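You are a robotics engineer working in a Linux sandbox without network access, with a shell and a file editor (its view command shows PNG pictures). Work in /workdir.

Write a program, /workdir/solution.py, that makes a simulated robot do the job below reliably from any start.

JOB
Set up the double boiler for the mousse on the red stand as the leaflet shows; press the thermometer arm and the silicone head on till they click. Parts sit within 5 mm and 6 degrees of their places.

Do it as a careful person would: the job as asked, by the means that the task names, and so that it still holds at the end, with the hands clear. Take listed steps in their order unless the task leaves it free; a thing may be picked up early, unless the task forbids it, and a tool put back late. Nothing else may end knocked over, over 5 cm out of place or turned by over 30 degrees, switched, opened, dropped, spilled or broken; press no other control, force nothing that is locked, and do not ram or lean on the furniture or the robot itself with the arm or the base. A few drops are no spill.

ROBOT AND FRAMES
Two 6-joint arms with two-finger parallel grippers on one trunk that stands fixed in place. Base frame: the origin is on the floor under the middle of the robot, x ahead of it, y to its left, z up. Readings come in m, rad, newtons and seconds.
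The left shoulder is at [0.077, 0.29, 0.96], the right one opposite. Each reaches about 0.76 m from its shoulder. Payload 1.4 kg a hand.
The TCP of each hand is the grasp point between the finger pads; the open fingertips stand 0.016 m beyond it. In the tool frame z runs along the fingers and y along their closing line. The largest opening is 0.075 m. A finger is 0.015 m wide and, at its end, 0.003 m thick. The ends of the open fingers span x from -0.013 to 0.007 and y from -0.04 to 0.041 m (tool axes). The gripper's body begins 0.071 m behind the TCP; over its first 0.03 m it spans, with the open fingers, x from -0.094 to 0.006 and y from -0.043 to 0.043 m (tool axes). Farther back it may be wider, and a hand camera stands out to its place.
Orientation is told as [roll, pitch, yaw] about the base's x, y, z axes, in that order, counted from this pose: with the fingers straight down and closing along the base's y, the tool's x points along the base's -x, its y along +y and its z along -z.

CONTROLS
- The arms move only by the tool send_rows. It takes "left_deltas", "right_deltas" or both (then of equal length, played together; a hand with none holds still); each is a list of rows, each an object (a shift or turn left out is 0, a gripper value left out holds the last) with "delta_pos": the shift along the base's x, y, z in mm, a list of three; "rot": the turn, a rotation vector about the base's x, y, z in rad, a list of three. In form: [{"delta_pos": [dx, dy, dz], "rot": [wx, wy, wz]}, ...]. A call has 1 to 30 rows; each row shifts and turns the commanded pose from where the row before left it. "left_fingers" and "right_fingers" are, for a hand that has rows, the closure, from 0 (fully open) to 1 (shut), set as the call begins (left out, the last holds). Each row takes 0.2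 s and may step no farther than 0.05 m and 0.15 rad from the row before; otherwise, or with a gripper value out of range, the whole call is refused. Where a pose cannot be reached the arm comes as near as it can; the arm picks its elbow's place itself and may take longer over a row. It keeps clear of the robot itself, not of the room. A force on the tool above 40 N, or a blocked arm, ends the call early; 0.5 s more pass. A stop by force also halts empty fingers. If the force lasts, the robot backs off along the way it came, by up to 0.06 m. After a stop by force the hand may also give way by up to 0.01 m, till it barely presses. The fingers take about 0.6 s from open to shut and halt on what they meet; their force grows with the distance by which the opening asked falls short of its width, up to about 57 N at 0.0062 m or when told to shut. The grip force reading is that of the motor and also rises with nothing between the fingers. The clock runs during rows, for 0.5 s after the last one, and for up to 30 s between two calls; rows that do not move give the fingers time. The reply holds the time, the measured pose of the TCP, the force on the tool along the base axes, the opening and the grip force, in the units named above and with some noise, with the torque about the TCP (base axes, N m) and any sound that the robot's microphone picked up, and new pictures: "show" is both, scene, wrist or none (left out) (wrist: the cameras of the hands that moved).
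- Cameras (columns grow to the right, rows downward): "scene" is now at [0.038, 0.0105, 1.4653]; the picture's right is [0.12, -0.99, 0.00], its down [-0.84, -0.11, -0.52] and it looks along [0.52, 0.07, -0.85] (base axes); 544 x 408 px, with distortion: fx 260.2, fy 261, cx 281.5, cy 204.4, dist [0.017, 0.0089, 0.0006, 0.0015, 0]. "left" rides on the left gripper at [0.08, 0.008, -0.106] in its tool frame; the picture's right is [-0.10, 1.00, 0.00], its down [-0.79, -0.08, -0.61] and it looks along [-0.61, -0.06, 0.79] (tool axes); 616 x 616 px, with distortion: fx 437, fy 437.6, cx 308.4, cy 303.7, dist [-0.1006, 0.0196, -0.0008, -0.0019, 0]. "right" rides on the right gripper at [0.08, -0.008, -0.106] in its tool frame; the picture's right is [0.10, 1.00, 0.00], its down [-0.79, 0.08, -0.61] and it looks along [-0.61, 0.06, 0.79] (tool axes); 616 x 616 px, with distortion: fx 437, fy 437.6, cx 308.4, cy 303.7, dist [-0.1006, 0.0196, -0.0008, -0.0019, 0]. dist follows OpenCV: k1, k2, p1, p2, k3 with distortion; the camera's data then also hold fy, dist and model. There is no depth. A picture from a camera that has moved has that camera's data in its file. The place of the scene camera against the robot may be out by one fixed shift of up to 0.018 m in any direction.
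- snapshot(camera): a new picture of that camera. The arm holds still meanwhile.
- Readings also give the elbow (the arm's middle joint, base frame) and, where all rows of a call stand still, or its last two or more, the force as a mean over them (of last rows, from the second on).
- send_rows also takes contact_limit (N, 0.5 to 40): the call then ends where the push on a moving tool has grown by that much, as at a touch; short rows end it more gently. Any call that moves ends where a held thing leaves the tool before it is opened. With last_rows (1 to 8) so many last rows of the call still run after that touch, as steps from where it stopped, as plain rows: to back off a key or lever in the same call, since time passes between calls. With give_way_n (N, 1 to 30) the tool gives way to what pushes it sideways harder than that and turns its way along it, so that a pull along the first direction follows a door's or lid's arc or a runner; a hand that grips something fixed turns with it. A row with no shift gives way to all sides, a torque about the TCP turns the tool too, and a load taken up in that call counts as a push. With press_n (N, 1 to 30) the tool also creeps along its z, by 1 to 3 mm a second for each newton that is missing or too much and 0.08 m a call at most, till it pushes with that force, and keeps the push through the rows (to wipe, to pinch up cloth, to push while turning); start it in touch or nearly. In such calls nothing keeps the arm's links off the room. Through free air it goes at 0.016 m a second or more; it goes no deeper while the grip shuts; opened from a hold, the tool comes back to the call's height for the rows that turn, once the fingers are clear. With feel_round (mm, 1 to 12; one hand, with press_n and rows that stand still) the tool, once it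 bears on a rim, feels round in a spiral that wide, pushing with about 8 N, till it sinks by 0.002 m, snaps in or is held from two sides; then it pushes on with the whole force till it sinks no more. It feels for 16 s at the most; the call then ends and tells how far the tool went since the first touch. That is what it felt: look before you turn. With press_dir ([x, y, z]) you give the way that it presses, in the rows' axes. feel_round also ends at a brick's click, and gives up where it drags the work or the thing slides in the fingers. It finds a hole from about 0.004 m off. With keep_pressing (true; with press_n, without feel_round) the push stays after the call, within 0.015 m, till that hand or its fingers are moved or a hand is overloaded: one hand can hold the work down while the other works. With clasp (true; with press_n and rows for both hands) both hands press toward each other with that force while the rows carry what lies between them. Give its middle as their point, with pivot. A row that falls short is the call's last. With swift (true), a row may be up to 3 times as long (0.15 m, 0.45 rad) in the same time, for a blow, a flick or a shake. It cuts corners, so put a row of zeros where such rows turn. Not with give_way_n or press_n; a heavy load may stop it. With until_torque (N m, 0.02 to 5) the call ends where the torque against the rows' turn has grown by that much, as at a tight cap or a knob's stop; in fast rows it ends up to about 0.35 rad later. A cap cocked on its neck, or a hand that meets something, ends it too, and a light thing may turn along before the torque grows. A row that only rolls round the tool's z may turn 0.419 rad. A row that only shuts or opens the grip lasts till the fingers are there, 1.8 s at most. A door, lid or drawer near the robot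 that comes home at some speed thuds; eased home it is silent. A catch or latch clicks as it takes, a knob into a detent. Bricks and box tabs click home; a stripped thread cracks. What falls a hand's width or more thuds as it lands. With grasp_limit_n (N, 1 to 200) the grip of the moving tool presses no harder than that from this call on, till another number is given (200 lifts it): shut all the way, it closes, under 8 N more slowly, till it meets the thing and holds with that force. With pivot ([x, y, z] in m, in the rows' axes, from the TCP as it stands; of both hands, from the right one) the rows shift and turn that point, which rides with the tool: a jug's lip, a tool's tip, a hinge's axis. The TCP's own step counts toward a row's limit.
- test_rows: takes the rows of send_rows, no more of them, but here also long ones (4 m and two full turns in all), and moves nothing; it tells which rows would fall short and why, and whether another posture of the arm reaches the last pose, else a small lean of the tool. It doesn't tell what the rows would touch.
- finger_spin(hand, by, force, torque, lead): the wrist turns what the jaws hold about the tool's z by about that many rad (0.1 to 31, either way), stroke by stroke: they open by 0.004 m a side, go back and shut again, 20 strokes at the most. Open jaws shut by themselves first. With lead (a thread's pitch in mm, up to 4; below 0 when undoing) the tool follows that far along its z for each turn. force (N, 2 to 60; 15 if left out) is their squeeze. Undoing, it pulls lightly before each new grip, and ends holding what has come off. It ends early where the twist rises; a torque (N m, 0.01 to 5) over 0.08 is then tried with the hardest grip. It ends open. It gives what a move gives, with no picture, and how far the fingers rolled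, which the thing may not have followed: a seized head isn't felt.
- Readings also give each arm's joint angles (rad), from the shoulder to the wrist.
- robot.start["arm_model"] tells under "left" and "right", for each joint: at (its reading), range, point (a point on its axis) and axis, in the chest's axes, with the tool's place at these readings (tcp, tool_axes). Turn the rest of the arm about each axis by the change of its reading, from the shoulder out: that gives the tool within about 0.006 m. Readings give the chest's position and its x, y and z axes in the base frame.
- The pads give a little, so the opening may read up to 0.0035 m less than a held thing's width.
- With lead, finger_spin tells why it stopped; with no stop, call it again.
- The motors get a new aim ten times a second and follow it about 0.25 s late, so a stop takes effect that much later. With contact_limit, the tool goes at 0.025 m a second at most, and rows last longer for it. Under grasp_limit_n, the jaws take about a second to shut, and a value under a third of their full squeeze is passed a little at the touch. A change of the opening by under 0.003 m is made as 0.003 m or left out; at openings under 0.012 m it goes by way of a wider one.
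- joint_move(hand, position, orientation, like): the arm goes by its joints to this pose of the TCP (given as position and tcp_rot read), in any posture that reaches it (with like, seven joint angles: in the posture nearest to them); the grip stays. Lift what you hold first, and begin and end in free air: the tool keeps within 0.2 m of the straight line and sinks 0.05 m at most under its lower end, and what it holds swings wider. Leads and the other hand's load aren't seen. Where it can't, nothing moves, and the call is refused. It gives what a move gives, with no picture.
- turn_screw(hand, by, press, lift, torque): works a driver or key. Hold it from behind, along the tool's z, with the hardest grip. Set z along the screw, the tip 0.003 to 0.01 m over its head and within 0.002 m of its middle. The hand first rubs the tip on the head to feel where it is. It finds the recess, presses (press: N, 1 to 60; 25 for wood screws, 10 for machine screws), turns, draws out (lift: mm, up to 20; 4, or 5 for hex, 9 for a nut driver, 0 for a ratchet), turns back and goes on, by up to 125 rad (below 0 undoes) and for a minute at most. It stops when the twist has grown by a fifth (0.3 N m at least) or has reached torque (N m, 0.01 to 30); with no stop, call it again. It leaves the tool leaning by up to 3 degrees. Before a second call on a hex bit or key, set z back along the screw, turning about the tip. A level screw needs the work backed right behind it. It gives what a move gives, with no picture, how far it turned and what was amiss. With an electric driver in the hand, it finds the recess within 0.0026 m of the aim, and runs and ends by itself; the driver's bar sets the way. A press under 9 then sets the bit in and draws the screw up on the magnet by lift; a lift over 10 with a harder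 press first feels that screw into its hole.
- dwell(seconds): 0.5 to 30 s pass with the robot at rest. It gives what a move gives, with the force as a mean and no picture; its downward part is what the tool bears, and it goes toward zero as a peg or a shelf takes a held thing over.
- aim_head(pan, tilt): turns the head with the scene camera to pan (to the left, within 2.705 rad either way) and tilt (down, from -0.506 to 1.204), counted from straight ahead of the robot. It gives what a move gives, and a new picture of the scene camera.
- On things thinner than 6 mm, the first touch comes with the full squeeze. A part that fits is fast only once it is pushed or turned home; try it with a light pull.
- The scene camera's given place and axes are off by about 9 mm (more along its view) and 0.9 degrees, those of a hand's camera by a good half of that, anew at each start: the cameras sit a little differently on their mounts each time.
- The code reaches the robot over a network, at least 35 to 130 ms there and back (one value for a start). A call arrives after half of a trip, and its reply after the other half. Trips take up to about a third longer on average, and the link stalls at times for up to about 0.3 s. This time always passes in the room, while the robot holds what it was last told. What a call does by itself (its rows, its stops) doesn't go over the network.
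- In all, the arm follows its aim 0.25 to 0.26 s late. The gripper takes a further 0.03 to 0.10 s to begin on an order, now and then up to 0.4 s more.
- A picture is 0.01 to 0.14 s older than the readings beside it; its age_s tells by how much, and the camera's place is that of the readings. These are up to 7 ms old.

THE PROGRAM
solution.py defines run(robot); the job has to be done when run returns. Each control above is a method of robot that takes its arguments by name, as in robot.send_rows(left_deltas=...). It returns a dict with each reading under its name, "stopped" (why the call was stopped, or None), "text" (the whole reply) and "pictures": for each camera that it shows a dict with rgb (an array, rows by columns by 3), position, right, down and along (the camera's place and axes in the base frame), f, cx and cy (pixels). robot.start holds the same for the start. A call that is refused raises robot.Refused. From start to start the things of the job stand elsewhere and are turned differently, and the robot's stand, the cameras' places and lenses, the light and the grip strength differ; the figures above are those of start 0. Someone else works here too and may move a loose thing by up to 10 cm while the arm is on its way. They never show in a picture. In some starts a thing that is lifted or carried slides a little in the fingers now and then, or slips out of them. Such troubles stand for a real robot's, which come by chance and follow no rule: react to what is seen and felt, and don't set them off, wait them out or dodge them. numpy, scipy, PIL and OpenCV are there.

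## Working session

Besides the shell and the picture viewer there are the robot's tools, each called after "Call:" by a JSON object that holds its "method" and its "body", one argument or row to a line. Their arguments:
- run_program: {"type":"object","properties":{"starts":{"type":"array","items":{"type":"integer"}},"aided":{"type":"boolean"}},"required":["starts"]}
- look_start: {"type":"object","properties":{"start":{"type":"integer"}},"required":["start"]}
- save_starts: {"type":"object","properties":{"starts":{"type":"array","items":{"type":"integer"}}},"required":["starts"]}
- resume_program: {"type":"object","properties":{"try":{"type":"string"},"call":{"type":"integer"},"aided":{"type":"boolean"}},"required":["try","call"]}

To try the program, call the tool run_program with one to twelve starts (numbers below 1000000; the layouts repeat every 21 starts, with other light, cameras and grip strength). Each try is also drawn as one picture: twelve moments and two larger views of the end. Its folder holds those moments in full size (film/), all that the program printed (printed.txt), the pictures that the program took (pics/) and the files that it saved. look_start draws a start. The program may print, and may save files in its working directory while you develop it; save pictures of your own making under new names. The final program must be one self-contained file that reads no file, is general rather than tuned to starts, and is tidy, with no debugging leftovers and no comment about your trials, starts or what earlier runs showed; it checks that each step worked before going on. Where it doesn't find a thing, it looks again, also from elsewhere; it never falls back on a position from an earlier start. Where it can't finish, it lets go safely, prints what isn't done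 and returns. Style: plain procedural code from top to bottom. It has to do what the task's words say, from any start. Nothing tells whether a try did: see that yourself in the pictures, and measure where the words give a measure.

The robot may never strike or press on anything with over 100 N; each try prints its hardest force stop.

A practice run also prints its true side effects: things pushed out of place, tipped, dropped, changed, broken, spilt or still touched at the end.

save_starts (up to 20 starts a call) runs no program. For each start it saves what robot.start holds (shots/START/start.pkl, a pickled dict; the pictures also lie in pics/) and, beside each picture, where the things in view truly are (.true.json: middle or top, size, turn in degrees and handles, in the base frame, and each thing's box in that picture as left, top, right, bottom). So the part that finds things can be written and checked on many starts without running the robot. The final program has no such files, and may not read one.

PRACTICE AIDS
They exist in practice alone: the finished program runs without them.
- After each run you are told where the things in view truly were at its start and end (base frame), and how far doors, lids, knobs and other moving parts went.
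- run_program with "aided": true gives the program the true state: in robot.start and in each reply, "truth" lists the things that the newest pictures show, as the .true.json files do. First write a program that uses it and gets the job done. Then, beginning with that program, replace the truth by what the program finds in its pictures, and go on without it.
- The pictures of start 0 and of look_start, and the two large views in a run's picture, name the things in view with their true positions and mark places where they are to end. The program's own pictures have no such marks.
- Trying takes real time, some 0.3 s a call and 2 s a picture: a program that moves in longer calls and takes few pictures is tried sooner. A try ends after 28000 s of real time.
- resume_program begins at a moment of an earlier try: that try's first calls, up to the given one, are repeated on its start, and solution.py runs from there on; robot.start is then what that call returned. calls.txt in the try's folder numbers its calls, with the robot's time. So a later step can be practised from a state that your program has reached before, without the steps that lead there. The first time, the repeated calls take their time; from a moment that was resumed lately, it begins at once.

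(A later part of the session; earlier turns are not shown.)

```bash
        grips=grips((0, 0, 5), Y, -UP, 3.5, 26, best=20) + grips((0, 0, 5), Y, UP, 6, 26, 1)
        + grips((0, 0, 5), Y, X, 6, 26, 1),
        turns=4, rests=[0, 180, 104], mass=0.01, squeeze=15)
    arm = kind(
        [block([(17.7, 75.8, 0), (17.7, 75.8, 14)], 0, 29), lathe([(10.3, 0), (10.3, 14), (6, 14), (2.5, 10)], 0, 75.3, n=32),
         above(block([(8, 8, 10), (8, 8, 14)]), 13.9, False)],
        [box(17.7, 76, 0, 14, 0, 29), drum(10.3, 0, 14, 0, 75.3)],
        grips=sum([grips((0, y, 7), X, down, 5, 17.7, y / 20) for y in (1, 15, 35, 55) for down in (UP, -UP)]
                  + [grips((0, 75.3, 7), rz(a)[:, 0], -UP, 5, 20.6, 4) for a in np.radians([-30, -15, 0, 15, 30])]
                  + [grips((0, 30, 7), UP, down, 6, 14, 4) for down in (X, -X)], []),
        rests=[0, 90, -90, 180], lead=0.014, play=0.0007, press=28, clicks=True)
    thermometer = kind(
        [lathe([(0.5, 0), (1.55, 2), (1.55, 99)], n=16, crease=1), lathe([(4.7, 99), (4.7, 104)], n=24),
         lathe([(19.4, 104), (19.4, 114)])],
        [drum(2, 0, 104), drum(19.4, 104, 114)],
        grips=sum([grips((0, 0, 109), Y, ry(a) @ -UP, 8, 38.8, pitches=[15]) for a in np.radians(range(0, 181, 6))], [])
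        + sum([grips((0, 0, z), Y, ry(a) @ -UP, 4, 3, 4, pitches=[15])
               for z in (25, 85) for a in np.radians(range(60, 181, 10))], []),
        turns=36, rests=[80, 68, 155, 180], squeeze=30, lead=0.099, press=1)
    handle = kind(
        [block([(5.7, 14, 0), (9, 20, 6), (9, 20, 148.5)]), block([(4, 12.7, 148.5), (4, 12.7, 172), (2.5, 8, 177)])],
        [box(9, 20, 0, 148.5), box(4, 12.7, 148, 177)],
        grips=flat_grips(9, [(138, 20, 0), (120, 20, 0.3), (100, 20, 1), (70, 20, 1), (45, 20, 1.5)]),
        turns=2, rests=[90], lead=0.043, play=0.0007, press=4)
    head = kind(
        [block([(11, 39.7, 0), (11, 50, 5.1), (11, 50, 45.5), (5.1, 50, 67.8), (3.6, 39.8, 76)])], [box(11, 50, 0, 76)],
        grips=flat_grips(11, [(16, 50, 0.2), (26, 50, 0), (34, 50, 0), (42, 50, 0.2)]),
        turns=2, rests=[90], lead=0.028, play=0.0007, press=28, clicks=True)
    beech = kind(
        [block([(5.6, 17.5, 0), (6, 26, 6), (6, 26, 130)]),
         block([(6, 26, 130), (5.5, 44.5, 174), (5.5, 48.4, 222), (5.5, 37.5, 230)])],
        [box(6, 26, 0, 135), box(6, 38, 135, 160), box(6, 47, 160, 230)],
        grips=flat_grips(6, [(212, 47.6, 0.2), (198, 46.5, 0), (184, 45.3, 0), (118, 26, 0), (90, 26, 0.5), (60, 26, 1.5)]),
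        turns=2, rests=[90], mass=0.03, lead=0.043, play=0.0007, press=4)
    return {"stand": stand, "leaflet": leaflet, "rest": rest, "platter": platter, "pot": pot, "bowl": bowl, "cup": cup,
            "beech spatula": beech, "spatula handle": handle, "silicone head": head, "thermometer arm": arm,
            "chunk 1": chunk, "chunk 2": chunk, "chunk 3": chunk, "thermometer": thermometer}


def leaflet_steps():
    """The parts in the leaflet's order, each with the thing that it goes on and its frame on that thing."""
    steps = [("pot", "stand", (0, 82.5, 6), 0), ("bowl", "pot", (0, 0, 33), 0)]
    steps += [(f"chunk {i + 1}", "stand", rz(a) @ [0, 24, 0] + [0, 82.5, 43], a)
              for i, a in enumerate(np.radians([-120, 120, 0]))]
    steps += [("cup", "stand", (-40.8, -97.4, 6), 0), ("thermometer arm", "stand", (0, -27.75, 149), 0),
              ("thermometer", "thermometer arm", (0, 75.3, -85), 0), ("spatula handle", "stand", (52, -132.5, 6), 0),
              ("silicone head", "spatula handle", (0, 0, 148.5), 0), ("beech spatula", "stand", (52, -67.5, 6), 0)]
    return {name: (base, frame(np.array(p) / 1000, rz(a))) for name, base, p, a in steps}


def finger_shape(width):
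    pieces = []
    for side in (1, -1):
        rings = [[(x, side * (500 * width + y), z) for x, y in
                  [(front, outer), (back, min(outer, inner + 3)), (back, inner), (front, inner)][::side]]
                 for z, front, back, inner, outer in FINGER]
        edges, hulls = above(loft(rings, spacing=1, crease=3), -40)
        edges[edges[:, 2] > 0.01, 13] *= 3
        pieces.append((edges, hulls))
    return kind(pieces)


E
cat > 30_state.py <<'E'
# ---------------------------------------------------------------- what is known, and how well

# An arm's 30 entries in the filter: per joint its zero, its chance error, its give under load
# and its backlash; then the shift of its camera on the mount.
ZERO, CHANCE, GIVE, BACKLASH, MOUNT = np.arange(30).reshape(5, 6)
CHANCE_SPREAD = np.array([1.0, 1.2, 1.5, 2, 2, 2]) / 1000
ARM_USUAL = np.r_[np.zeros(12), 0, 4, 4, 0, 0, 0, 2.5, 1, 0.3, 0.3, 1.2, 1.2, np.zeros(6)] / 1000
ARM_SPREAD = np.r_[17, 32, 38, 42, 22, 42, 1000 * CHANCE_SPREAD, 0.1, 3, 4, 15, 10, 10,
                   0.7, 0.7, 0.8, 1, 0.8, 0.8, 3, 3, 5.5, 6, 6, 6] / 1000
SCENE = np.arange(60, 66)
SCENE_SPREAD = np.array([8, 8, 12, 12, 12, 12]) / 1000


def new_world(robot):
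    kinds = catalogue()
    w = SimpleNamespace(robot=robot, rng=np.random.default_rng(0), steps=leaflet_steps(), arms={}, things={},
                        surveyed=False, left_limit=0.42, grey={}, heard="")
    for i, hand in enumerate(SIDE):
        q = joints_for(hand, read_tool(robot.start, hand))
        mount = inverse(read_tool(robot.start, hand)) @ read_camera(robot.start["pictures"][hand])
        w.arms[hand] = SimpleNamespace(at=30 * i, q=q, aim=q, slack=np.zeros(6), bias=np.zeros(6),
                                       friction=FRICTION.copy(), mount=mount, width=OPEN, held=None, grip=None)
    for i, name in enumerate(kinds):
        w.things[name] = SimpleNamespace(name=name, kind=kinds[name], at=66 + 6 * i + np.arange(6),
                                         pose=None, hand=None, placed=False, missed=0)
    w.x = np.r_[ARM_USUAL, ARM_USUAL, np.zeros(6 + 6 * len(kinds))]
    w.P = np.diag(np.r_[ARM_SPREAD, ARM_SPREAD, SCENE_SPREAD, np.ones(6 * len(kinds))] ** 2)
    take_readings(w, robot.start)
    return w


def read_tool(reply, hand):
    R = Rotation.from_euler("xyz", reply[hand + "_tcp_rot"]).as_matrix()
    return frame(reply[hand + "_position"], R @ np.diag([-1.0, 1, -1]))


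def read_camera(shot):
    return frame(shot["position"], Rotation.from_matrix(np.c_[shot["right"], shot["down"], shot["along"]]).as_matrix())


def take_readings(w, reply):
    """Notes where the arms have got to; the farther an arm went, the more its chance errors are new."""
    w.heard += reply["text"]
    for hand, arm in w.arms.items():
        q = joints_for(hand, read_tool(reply, hand))
        moved = np.maximum(np.abs(q - arm.q) - 0.001, 0)
        kept = np.exp(-np.minimum(moved / 0.03, 0.15) - np.linalg.norm(moved) / 0.6)
        i = arm.at + CHANCE
        w.x[i] *= kept
        w.P[i] *= kept[:, None]
        w.P[:, i] *= kept
        w.P[i, i] += (1 - kept ** 2) * CHANCE_SPREAD ** 2
        arm.slack = np.clip(arm.slack + (q - arm.q) / 0.003, -1, 1)
        arm.q, arm.width = q, reply[hand + "_width"]
    return reply


def weight_torque(hand, q):
    points, axes, T = joint_frames(hand, q)
    middles = np.vstack([(points[1:4] + points[2:5]) / 2, points[4], apply(T, [-0.04, 0, -0.09])])
    levers = np.einsum("jlk,jk->jl", middles - points[:, None], np.cross(axes, UP))
    return 9.81 * np.triu(levers, -1) @ LINK_MASS


def joint_error(w, hand, q, slack):
    x = w.x[w.arms[hand].at:]
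    return x[ZERO] + x[CHANCE] + x[GIVE] * weight_torque(hand, q) - x[BACKLASH] * slack


def true_joints(w, hand):
    arm = w.arms[hand]
    return arm.q + joint_error(w, hand, arm.q, arm.slack)


def tool_pose(w, hand):
    return forward(hand, true_joints(w, hand))


def tool_sway(w, hand):
    """How the tool moves with each entry of the filter."""
    arm = w.arms[hand]
    J = jacobian(hand, true_joints(w, hand), np.zeros(3))
    sway = np.zeros((6, len(w.x)))
    sway[:, arm.at:arm.at + 24] = np.hstack([J, J, J * weight_torque(hand, arm.q), -J * arm.slack])
    return sway


def camera_mount(w, hand):
    return w.arms[hand].mount @ twist(w.x[w.arms[hand].at + MOUNT])


def camera_pose(w, pic):
    if pic.camera == "scene":
        return pic.told @ twist(w.x[SCENE])
    return tool_pose(w, pic.camera) @ camera_mount(w, pic.camera)


def camera_sway(w, pic):
    on_hand = pic.camera in SIDE
    sway = tool_sway(w, pic.camera) if on_hand else np.zeros((6, len(w.x)))
    sway[:, w.arms[pic.camera].at + MOUNT if on_hand else SCENE] = adjoint(camera_pose(w, pic))
    return sway


def pose_of(w, thing):
    """A thing's frame in the room; that of a held thing is kept against the tool."""
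    return tool_pose(w, thing.hand) @ thing.pose if thing.hand else thing.pose


def thing_sway(w, thing):
    sway = tool_sway(w, thing.hand) if thing.hand else np.zeros((6, len(w.x)))
    sway[:, thing.at] = adjoint(pose_of(w, thing))
    return sway


def known(w):
    return [thing for thing in w.things.values() if thing.pose is not None]


def doubt(T, about, axes, spread):
    """The covariance of a frame that may shift along the axes and turn round them about a point."""
    A = adjoint(inverse(T) @ frame(about, axes))
    return A @ np.diag(np.square(spread)) @ A.T


def set_pose(w, thing, T, covariance, hand=None):
    thing.pose, thing.hand, thing.missed = T, hand, 0
    w.P[thing.at] = 0
    w.P[:, thing.at] = 0
    loosen(w, thing, covariance)


def loosen(w, thing, covariance):
    w.P[np.ix_(thing.at, thing.at)] += covariance


def correct(w, A, covariance, change, information):
    """The filter's step for a fit that moved a frame by `change`; A ties that frame to the entries."""
    PA = w.P @ A.T
    w.x += PA @ np.linalg.solve(covariance, change)
    w.P -= PA @ information @ np.linalg.solve(np.eye(6) + covariance @ information, PA.T)
    w.P = (w.P + w.P.T) / 2
    for thing in known(w):
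        thing.pose = thing.pose @ twist(w.x[thing.at])
    w.x[SCENE[-1] + 1:] = 0


def goal_of(w, thing):
    base, T = w.steps[thing.name]
    return pose_of(w, w.things[base]) @ T


E
cat > 50_plan.py <<'E'
# ---------------------------------------------------------------- keeping clear

def tool_balls(hand, width):
    """Balls (x, y, z, radius) that cover the gripper and its camera, in the tool's frame."""
    balls = [(92, 9 * SIDE[hand], -121, 23), (55, 0, -121, 9), (20, 0, -121, 9)]
    balls += [(-44, 0, z, 34) for z in (-115, -140, -166, -190)]
    balls += [(x, y, -85, 18) for x in (-81, -56, -32, -7) for y in (-35, -12, 12, 35)]
    for z in (14.3, 9, 2, -5, -13, -22, -32, -44, -58):
        front, back, inner, outer = [np.interp(z, FINGER[:, 0], column) for column in FINGER.T[1:]]
        for share in np.linspace(0, 1, int((front - back) / 12) + 3):
            r = max(1.7, (outer - inner) / 2 * (1 - 0.5 * share))
            x = front - r + share * (back - front + 2 * r)
            balls += [(x, side * (500 * width + inner + r), z, r) for side in (1, -1)]
    return np.array(balls) / 1000


def load_balls(thing, in_tool):
    return np.c_[apply(in_tool, thing.kind.points), np.zeros(len(thing.kind.points))]


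def moving_balls(w, hand):
    arm = w.arms[hand]
    balls = tool_balls(hand, arm.width)
    return np.vstack([balls, load_balls(arm.held, arm.held.pose)]) if arm.held else balls


def arm_balls(hand, q, on_tool):
    """Balls that cover the arm's links, followed by those on the tool, in the room."""
    (_, shoulder, elbow, wrist, centre, _), axes, T = joint_frames(hand, q)
    crook = elbow + rz(-SIDE[hand] * q[0]) @ ry(q[1] + q[2]) @ [-0.06, 0, 0.03]
    middles = np.vstack([np.linspace(shoulder, elbow, 6)[3:], np.linspace(crook, wrist, 6),
                         centre + 0.062 * SIDE[hand] * axes[4], apply(T, on_tool[:, :3])])
    return np.c_[middles, np.r_[[0.05] * 3, [0.042] * 7, on_tool[:, 3]]]


def gather(solids):
    frames = np.array([T for T, _ in solids])
    return frames[:, :3, :3], frames[:, None, :3, 3], np.array([sizes for _, sizes in solids]).T[:, :, None]


def distances(room, points):
    """How far each point is from the nearest solid; below zero inside one."""
    axes, middles, (half_x, half_y, half_z, corner, wall, padding) = room
    local = np.abs((points - middles) @ axes)
    x, y, z = local[..., 0] - half_x + corner, local[..., 1] - half_y + corner, local[..., 2] - half_z
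    flat = np.sqrt(np.maximum(x, 0) ** 2 + np.maximum(y, 0) ** 2) + np.minimum(np.maximum(x, y), 0) - corner
    flat = np.maximum(flat, -flat - wall)
    d = np.sqrt(np.maximum(flat, 0) ** 2 + np.maximum(z, 0) ** 2) + np.minimum(np.maximum(flat, z), 0)
    return (d - padding).min(0)


def solids_of(w, things):
    return [(pose @ T, sizes) for thing in things for pose in [pose_of(w, thing)] for T, sizes in thing.kind.solids]


def table_solid(rise=0.0):
    return box(2000, 3000, 0, 1000 * (TABLE + rise), 1100)


def surroundings(w, hand, skip=(), sink=0.0):
    """All that a hand has to keep clear of. Flat supports count as lower by `sink`: fingertips work close to them.

    The hands stay over the stretch that the things take up, since the room to the left of it is not surveyed.
    """
    solids = solids_of(w, [thing for thing in known(w) if thing.hand != hand and thing.name not in skip])
    solids.append(table_solid(0 if w.surveyed else 0.15))
    solids = [(shifted(T, -sink * UP) if min(sizes[:2]) > 0.028 and sizes[4] > 1 else T, sizes) for T, sizes in solids]
    limit = 1000 * w.left_limit
    solids += [box(520, 840, 0, 900, -100), drum(60, 0, 1600), drum(55, 0, 1010, 60, 300), drum(55, 0, 1010, 60, -300),
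               box(3000, 200, 0, 2000, 0, limit + 100), box(500, 200, 900, 1080, 0, limit + 50)]
    other = OTHER[hand]
    q = true_joints(w, other)
    solids += [(frame(ball[:3]), np.array([0, 0, 0, 0, 10, ball[3] + 0.015]))
               for ball in arm_balls(other, q, tool_balls(other, OPEN)[:7])]
    T, sizes = box(125, 140, -110, 28, -44)
    return gather(solids + [(forward(other, q) @ T, sizes)])


def clearance(room, hand, q, on_tool):
    balls = arm_balls(hand, q, on_tool)
    return (distances(room, balls[:, :3]) - balls[:, 3]).min()


def joint_range(w, hand):
    """The joints' ranges in true angles."""
    error = w.x[w.arms[hand].at + ZERO] + [0, 0.02, 0.02, 0, 0, 0]
    return LOWEST + np.where(np.arange(6) == 2, np.maximum(error, 0), error), HIGHEST + error


def strain(w, hand, q):
    """A cost that grows toward the ends of the joints' ranges and is endless beyond them."""
    lowest, highest = joint_range(w, hand)
    spare = np.minimum(q - lowest, highest - q)
    cost = np.exp(-np.maximum(spare, 0) / [0.1, 0.1, 0.25, 0.08, 0.2, 0.08]) @ [2, 2, 4, 2, 2, 2]
    return np.where(spare.min(-1) > 0, cost, np.inf)


def within_range(w, hand, T):
    """Joint angles that bring the TCP to a frame's place; where the ranges forbid its turn, the tool leans."""
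    lowest, highest = joint_range(w, hand)
    exact = joints_for(hand, T)
    q = np.clip(exact, lowest, highest)
    weights = np.array([1, 1, 1, 0.03, 0.03, 0.03])
    for _ in range(0 if np.array_equal(q, exact) else 8):
        now = forward(hand, q)
        error = np.r_[T[:3, 3] - now[:3, 3], untwist(T @ inverse(now))[3:]] * weights
        J = jacobian(hand, q) * weights[:, None] * ((q > lowest) & (q < highest))
        q = np.clip(q + np.linalg.solve(J.T @ J + 1e-3 * np.eye(6), J.T @ error), lowest, highest)
    return q


def route(w, hand, goal):
    """Joint angles, one set a row, that lead to the goal round all that is known; slow where the way is narrow."""
    arm = w.arms[hand]
    room, balls, start = surroundings(w, hand), moving_balls(w, hand), true_joints(w, hand)
    ends = np.array([forward(hand, q)[:3, 3] for q in (start, goal)])
    end_gaps = np.array([clearance(room, hand, q, balls) for q in (start, goal)]) - 0.003
    level = arm.held.pose[:3, 2] if arm.held and arm.held.kind.vessel else None
    tilt = 0 if level is None else 0.15 + max(np.arccos(min(forward(hand, q)[2, :3] @ level, 1)) for q in (start, goal))

    def gap_at(q, margin):
        T, gap = forward(hand, q), clearance(room, hand, q, balls)
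        need = min(margin, (end_gaps + 8 * margin * np.linalg.norm(T[:3, 3] - ends, axis=1)).min())
        return gap if gap >= need and (level is None or T[2, :3] @ level > np.cos(tilt)) else None

    def leg(a, b, margin):
        rows, share = [], 0.0
        while share < 1:
            q = a + share * (b - a)
            gap = gap_at(q, margin)
            if gap is None:
                return None
            ahead = arm_balls(hand, q + 0.001 * (b - a), balls) - arm_balls(hand, q, balls)
            speed = 1000 * np.linalg.norm(ahead, axis=1).max()
            spin = np.linalg.norm(jacobian(hand, q)[3:] @ (b - a))
            share += 1 / max(speed / np.clip(0.6 * gap, 0.012, 0.045), spin / 0.13, np.abs(b - a).max() / 0.16, 1)
            rows.append(a + min(share, 1) * (b - a))
        return rows

    for margin, count in [(0.03, 0), (0.03, 40), (0.022, 80), (0.012, 120)]:
        nodes = [start, goal]
        for i in range(count):
            T = forward(hand, start + [0, 1, w.rng.random()][i % 3] * (goal - start))
            if level is not None:
                T = turned(T, turn_onto(T[:3, :3] @ level, UP), T[:3, 3])
            aside = w.rng.normal([-0.02, 0], 0.06) * min(i // 6 / 5, 1.5)
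            q = within_range(w, hand, shifted(T, [*aside, w.rng.uniform(0.02, 0.2)]))
            if gap_at(q, margin) is not None:
                nodes.append(q)
        nodes = np.array(nodes)
        lengths = np.linalg.norm((nodes[:, None] - nodes) * [1, 1, 1, 0.6, 0.5, 0.4], axis=2) + 0.05
        legs = {}
        while len(legs) < 250:
            before = dijkstra(lengths, indices=0, return_predecessors=True)[1]
            if before[1] < 0:
                break
            pairs = [(before[1], 1)]
            while pairs[0][0]:
                pairs.insert(0, (before[pairs[0][0]], pairs[0][0]))
            for a, b in pairs:
                if (a, b) not in legs:
                    legs[a, b] = leg(nodes[a], nodes[b], margin)
                if legs[a, b] is None:
                    lengths[a, b] = lengths[b, a] = 0
                    break
            else:
                return sum([legs[pair] for pair in pairs], [])
    raise Setback(f"no free way for the {hand} hand")


# ---------------------------------------------------------------- choosing a grip

HOVER = 0.035


def alike(thing):
    """The turns about its z that leave a thing looking the same."""
    return np.array([frame(R=rz(2 * np.pi * i / thing.kind.turns)) for i in range(thing.kind.turns)])


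def raised(frames, by):
    frames = frames.copy()
    frames[..., 2, 3] += by
    return frames


def work_rooms(w, thing):
    """What each hand has to keep clear of when it handles a thing while the other hand is out of the way."""
    rooms = {}
    for hand in SIDE:
        other = w.arms[OTHER[hand]]
        q, other.q = other.q, parked(OTHER[hand])
        rooms[hand] = surroundings(w, hand, [thing.name], sink=0.008)
        other.q = q
    return rooms


def parked(hand):
    return joints_for(hand, frame([0.36, 0.31 * SIDE[hand], 1.06], ry(np.pi - 0.6)))


def holds(w, rooms, thing, pose, rise, choices, least=0.002):
    """For each choice of hand and grip, the best way to have the thing so at a pose: its cost and the tool's frame."""
    poses = pose @ alike(thing)
    found, balls = {}, {}
    for hand, i in choices:
        grip = thing.kind.grips[i]
        tools = poses @ grip.tool
        q = joints_for(hand, tools)
        costs = np.maximum(strain(w, hand, q), strain(w, hand, joints_for(hand, raised(tools, rise))))
        costs += 0.1 * q[:, 5] ** 2 + 0.3 * (q[:, 4] - np.pi / 2) ** 2 + 6 * tools[:, 2, 1] ** 2
        best = 1e3
        for k in np.argsort(costs):
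            if costs[k] >= best:
                break
            if (hand, grip.width) not in balls:
                balls[hand, grip.width] = tool_balls(hand, grip.width + 0.008)
            gap = clearance(rooms[hand], hand, q[k], balls[hand, grip.width])
            cost = costs[k] + 10 * np.exp(-max(gap, 0) / 0.004)
            if gap > least and cost < best:
                best = cost
                found[hand, i] = SimpleNamespace(cost=cost + grip.cost / 2, pose=poses[k], gap=gap)
    return found


def cheapest(first, second):
    """The choice of hand and grip that serves best at both ends, and its cost."""
    costs = {choice: first[choice].cost + second[choice].cost for choice in first if choice in second}
    choice = min(costs, key=costs.get, default=None)
    return choice, costs.get(choice, np.inf)


def lying(kind, rest, yaw, x, y, floor=TABLE):
    """The frame of a thing that lies on a level floor with its middle over x, y."""
    R = rz(yaw) @ ry(np.radians(rest))
    middle = R @ kind.middle
    return frame([x - middle[0], y - middle[1], floor - (kind.edges[:, :3] @ R[2]).min()], R)


def free_poses(w, thing, count):
    """Poses in which a thing could be laid down on bare table, between things that stand on it."""
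    others = gather(solids_of(w, [other for other in known(w) if other is not thing]))
    poses = []
    for _ in range(30 * count):
        pose = lying(thing.kind, thing.kind.rests[0], w.rng.uniform(-np.pi, np.pi),
                     w.rng.uniform(0.25, 0.65), w.rng.uniform(-0.4, 0.45))
        points = apply(pose, thing.kind.points)
        inside = (points[:, :2] @ w.table[:, :2].T + w.table[:, 2]).max() < 0
        if inside and distances(others, points * [1, 1, 0] + TABLE * UP).min() > 0.01:
            poses.append(pose)
            if len(poses) == count:
                break
    return poses


def choose_move(w, thing):
    """Hand, grip and the thing's frames at both ends: to its place if one grip serves, else to a stop on the way."""
    rooms = work_rooms(w, thing)
    choices = [(hand, i) for hand in SIDE for i in range(len(thing.kind.grips))]
    picks = holds(w, rooms, thing, thing.pose, 0.015, choices) or holds(w, rooms, thing, thing.pose, 0, choices, -0.003)
    puts = holds(w, rooms, thing, goal_of(w, thing), thing.kind.lead + 0.01, choices)
    if not picks or not puts:
        raise Setback(f"no grip reaches the {thing.name}" + (" in its place" if picks else ""))
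    choice, best = cheapest(picks, puts)
    end, final = puts.get(choice), True
    detour = 3
    bound = detour + 3 + min(way.cost for way in picks.values()) + min(way.cost for way in puts.values())
    if best > bound:
        few = [sorted(ways, key=lambda c: ways[c].cost) for ways in (picks, puts)]
        for pose in free_poses(w, thing, 300):
            tried = [ways[:3] + [ways[i] for i in w.rng.integers(len(ways), size=6)] for ways in few]
            stops = holds(w, rooms, thing, pose, 0.015, tried[0])
            first, cost = cheapest(picks, stops)
            if cost + detour < best:
                cost += detour + cheapest(holds(w, rooms, thing, pose, 0.03, tried[1], 0.006), puts)[1]
                if cost < best:
                    choice, best, end, final = first, cost, stops[first], False
    if choice is None:
        raise Setback(f"no way to bring the {thing.name} to its place")
    return SimpleNamespace(hand=choice[0], grip=thing.kind.grips[choice[1]], final=final, cost=best, stop=end.pose,
                           pick_turn=inverse(thing.pose) @ picks[choice].pose,
                           put_turn=inverse(goal_of(w, thing)) @ end.pose)


E
cd ../dev; cat > s.py <<'E'
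import glob,sys,pickle,time
sys.path.insert(0,'/workdir/dev')
for _f in sorted(glob.glob('/workdir/src/*.py')): exec(compile(open(_f).read(),_f,'exec'))
from tab import truth
from mont import pics,grid
np.set_printoptions(precision=2,suppress=True,linewidth=200)
NAME={'pot stand':'stand','small steel pot':'pot','small glass bowl':'bowl','yolk cup':'cup','chocolate chunk':'chunk','thermometer arm':'thermometer arm','dial thermometer':'thermometer','spatula handle':'spatula handle','silicone head':'silicone head','beech spatula':'beech spatula','utensil rest':'rest','chocolate platter':'platter','double boiler leaflet':'leaflet'}
def truepose(k,t):
    y=np.radians(t['yaw']);R=rz(y+np.pi/2);mid=np.array([0,0,t['size'][2]/2])
    if k in('spatula handle','silicone head','beech spatula'): R=R@ry(np.radians(t['tilt']))
    if k=='thermometer arm': mid[1]=.0385
    if k=='thermometer': R=rz(y)@ry(np.radians(t['tilt']))
    return frame(t['centre']-R@mid,R)
def true_world(s):
    w=new_world(SimpleNamespace(start=pickle.load(open(f'/workdir/shots/{s}/start.pkl','rb'))));n=0
    for t in truth(s):
        k=NAME.get(t['name'])
        if k=='chunk': n+=1;k=f'chunk {n}'
        if k: w.things[k].pose=truepose(k,t)
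    if w.things['leaflet'].pose is None: w.things['leaflet'].pose=shifted(w.things['stand'].pose,[.245,0,0])
    w.surveyed=True;P=np.vstack([apply(t.pose,t.kind.points) for t in known(w)]);w.left_limit=max(.42,P[:,1].max()+.02);w.table=ConvexHull(P[:,:2]).equations
    for h in SIDE: w.arms[h].q=parked(h)
    return w
E
cat > p1.py <<'E'
from s import *
for s in eval(sys.argv[1]):
    w=true_world(s);out=[];t0=time.time()
    for name in w.steps:
        t=w.things[name]
        if t.pose is not None:
          try:
            for k in range(3):
                m=choose_move(w,t);T=m.stop@m.grip.tool
                out.append(f"{name.split()[-1][:4]}:{m.hand[0]}{m.cost:.0f}"+(f"/{np.degrees(np.arccos(-T[2,2])):.0f}" if m.final else '>'))
                if m.final: break
                t.pose=m.stop
          except Setback as e: out.append('!!'+str(e).upper())
        t.pose=goal_of(w,t)
    print(s,f'{time.time()-t0:.0f}s',' '.join(out))
E
python3 p1.py "range(21)"
```

```text
0 5s pot:l1/30 bowl:l1/50 1:l2/35 2:l5/20 !!NO GRIP REACHES THE CHUNK 3 IN ITS PLACE cup:r1/35 arm:r8/50 ther:l6/51 hand:r7> hand:r2/85 head:r2/95 spat:r8> spat:l3/95
1 3s pot:l1/10 bowl:l1/30 1:l2/25 2:l3/15 3:l5/20 cup:r2/20 arm:r4/25 ther:r9/45 hand:r4/70 head:r3/70 spat:r4/90
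2 3s pot:l1/10 bowl:l2/50 1:l2/30 2:l3/15 3:l4/15 cup:r2/25 arm:r4/40 ther:l3/39 hand:r4/70 head:r3/70 spat:r3/90
3 4s pot:l0/10 bowl:l1/35 1:l2/35 !!NO GRIP REACHES THE CHUNK 2 3:l4/15 cup:r2/40 arm:l4/45 ther:r1/81 hand:r4/90 head:r2/85 spat:r9> spat:l3/85
4 4s pot:l1/10 bowl:l1/30 1:l2/25 2:l3/15 3:l3/15 cup:r2/45 arm:r4/40 ther:r4/81 hand:r5/90 head:r3/85 spat:r11> spat:l3/85
5 2s pot:l0/20 bowl:l1/40 1:l3/30 2:l3/15 3:l5/15 cup:l2/35 arm:r6/50 hand:r3/85 head:r2/80 spat:r3/100
6 7s pot:l0/30 bowl:l1/50 1:l3/30 2:l4/20 !!NO GRIP REACHES THE CHUNK 3 IN ITS PLACE cup:l2/35 arm:r14> arm:l7/45 ther:l12> ther:l2/69 hand:r9> hand:r3/85 head:r2/95 spat:r3/110
7 4s pot:l1/10 bowl:l1/35 !!NO GRIP REACHES THE CHUNK 1 2:l3/15 3:l4/15 cup:l2/25 arm:r12/50 ther:r4/75 hand:r3/85 head:r3/75 spat:r2/90
8 3s pot:l1/10 bowl:l1/40 1:l5/30 2:r4/15 3:l3/15 cup:r1/20 arm:r4/30 ther:r1/57 hand:r4/70 head:r3/75 spat:r3/90
9 7s pot:l1/10 bowl:l1/30 1:l2/25 2:l3/15 3:l6/20 cup:r2/40 arm:l4/45 ther:r11> ther:r1/69 hand:r7> hand:r2/80 head:r3/90 spat:r8> spat:l3/90
10 5s pot:l0/30 bowl:l1/40 1:l2/30 2:l4/15 3:l7/20 cup:r2/45 arm:r6/50 ther:r6> ther:l1/57 hand:r3/90 head:r2/80 spat:r2/100
11 3s pot:l1/10 bowl:l1/30 1:l2/25 2:l3/15 3:l4/15 cup:r2/30 arm:r8/45 ther:l4/39 hand:r4/85 head:r3/75 spat:r4/95
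12 9s pot:l1/30 bowl:l1/40 1:l3/40 !!NO GRIP REACHES THE CHUNK 2 IN ITS PLACE !!NO GRIP REACHES THE CHUNK 3 IN ITS PLACE cup:r1/35 arm:r11/40 ther:r16> ther:r1/69 hand:r8> hand:r3/85 head:r2/90 spat:r7> spat:l2/100
13 3s pot:l0/10 bowl:l1/40 1:l5/20 2:l3/15 3:l3/15 cup:r2/35 arm:l4/25 ther:r3/81 hand:r3/85 head:r2/80 spat:r3/95
14 4s pot:l0/20 bowl:l1/45 1:l2/30 2:l3/15 3:l3/15 cup:l2/35 arm:l4/45 ther:r5> ther:l1/57 hand:r3/80 head:r2/90 spat:r2/100
15 7s pot:l0/10 bowl:l1/30 1:l2/25 2:l3/15 3:l3/15 cup:r2/45 arm:r8> arm:l3/30 ther:r6> ther:l1/45 hand:r2/85 head:r2/80 spat:r2/95
16 6s pot:l1/0 bowl:l1/20 1:l6/35 2:l4/15 3:r9> 3:l3/15 cup:r2/45 arm:l3/20 ther:r1/75 hand:r2/85 head:r2/85 spat:r2/95
17 7s pot:l0/20 bowl:l1/45 1:l2/30 2:l4/15 3:l4/15 cup:r1/30 arm:r9/40 ther:r14> ther:l1/63 hand:r7> hand:r2/80 head:r2/90 spat:r7> spat:l3/100
18 8s pot:l1/10 bowl:l1/20 1:l2/25 2:l5/15 3:l3/15 cup:r2/45 arm:r13> arm:l3/15 ther:l10> ther:r1/75 hand:r2/85 head:r3/75 spat:r2/90
19 2s pot:l0/20 bowl:l1/40 1:l2/30 2:l3/15 3:l3/15 cup:r2/40 arm:r6/45 ther:r2/69 hand:r3/90 head:r2/85 spat:r3/100
20 4s pot:l0/10 bowl:l1/40 1:l2/25 2:l3/15 3:l3/15 cup:r2/35 arm:r6/50 ther:r9> ther:r1/81 hand:r5/90 head:r2/90 spat:r5/105
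```

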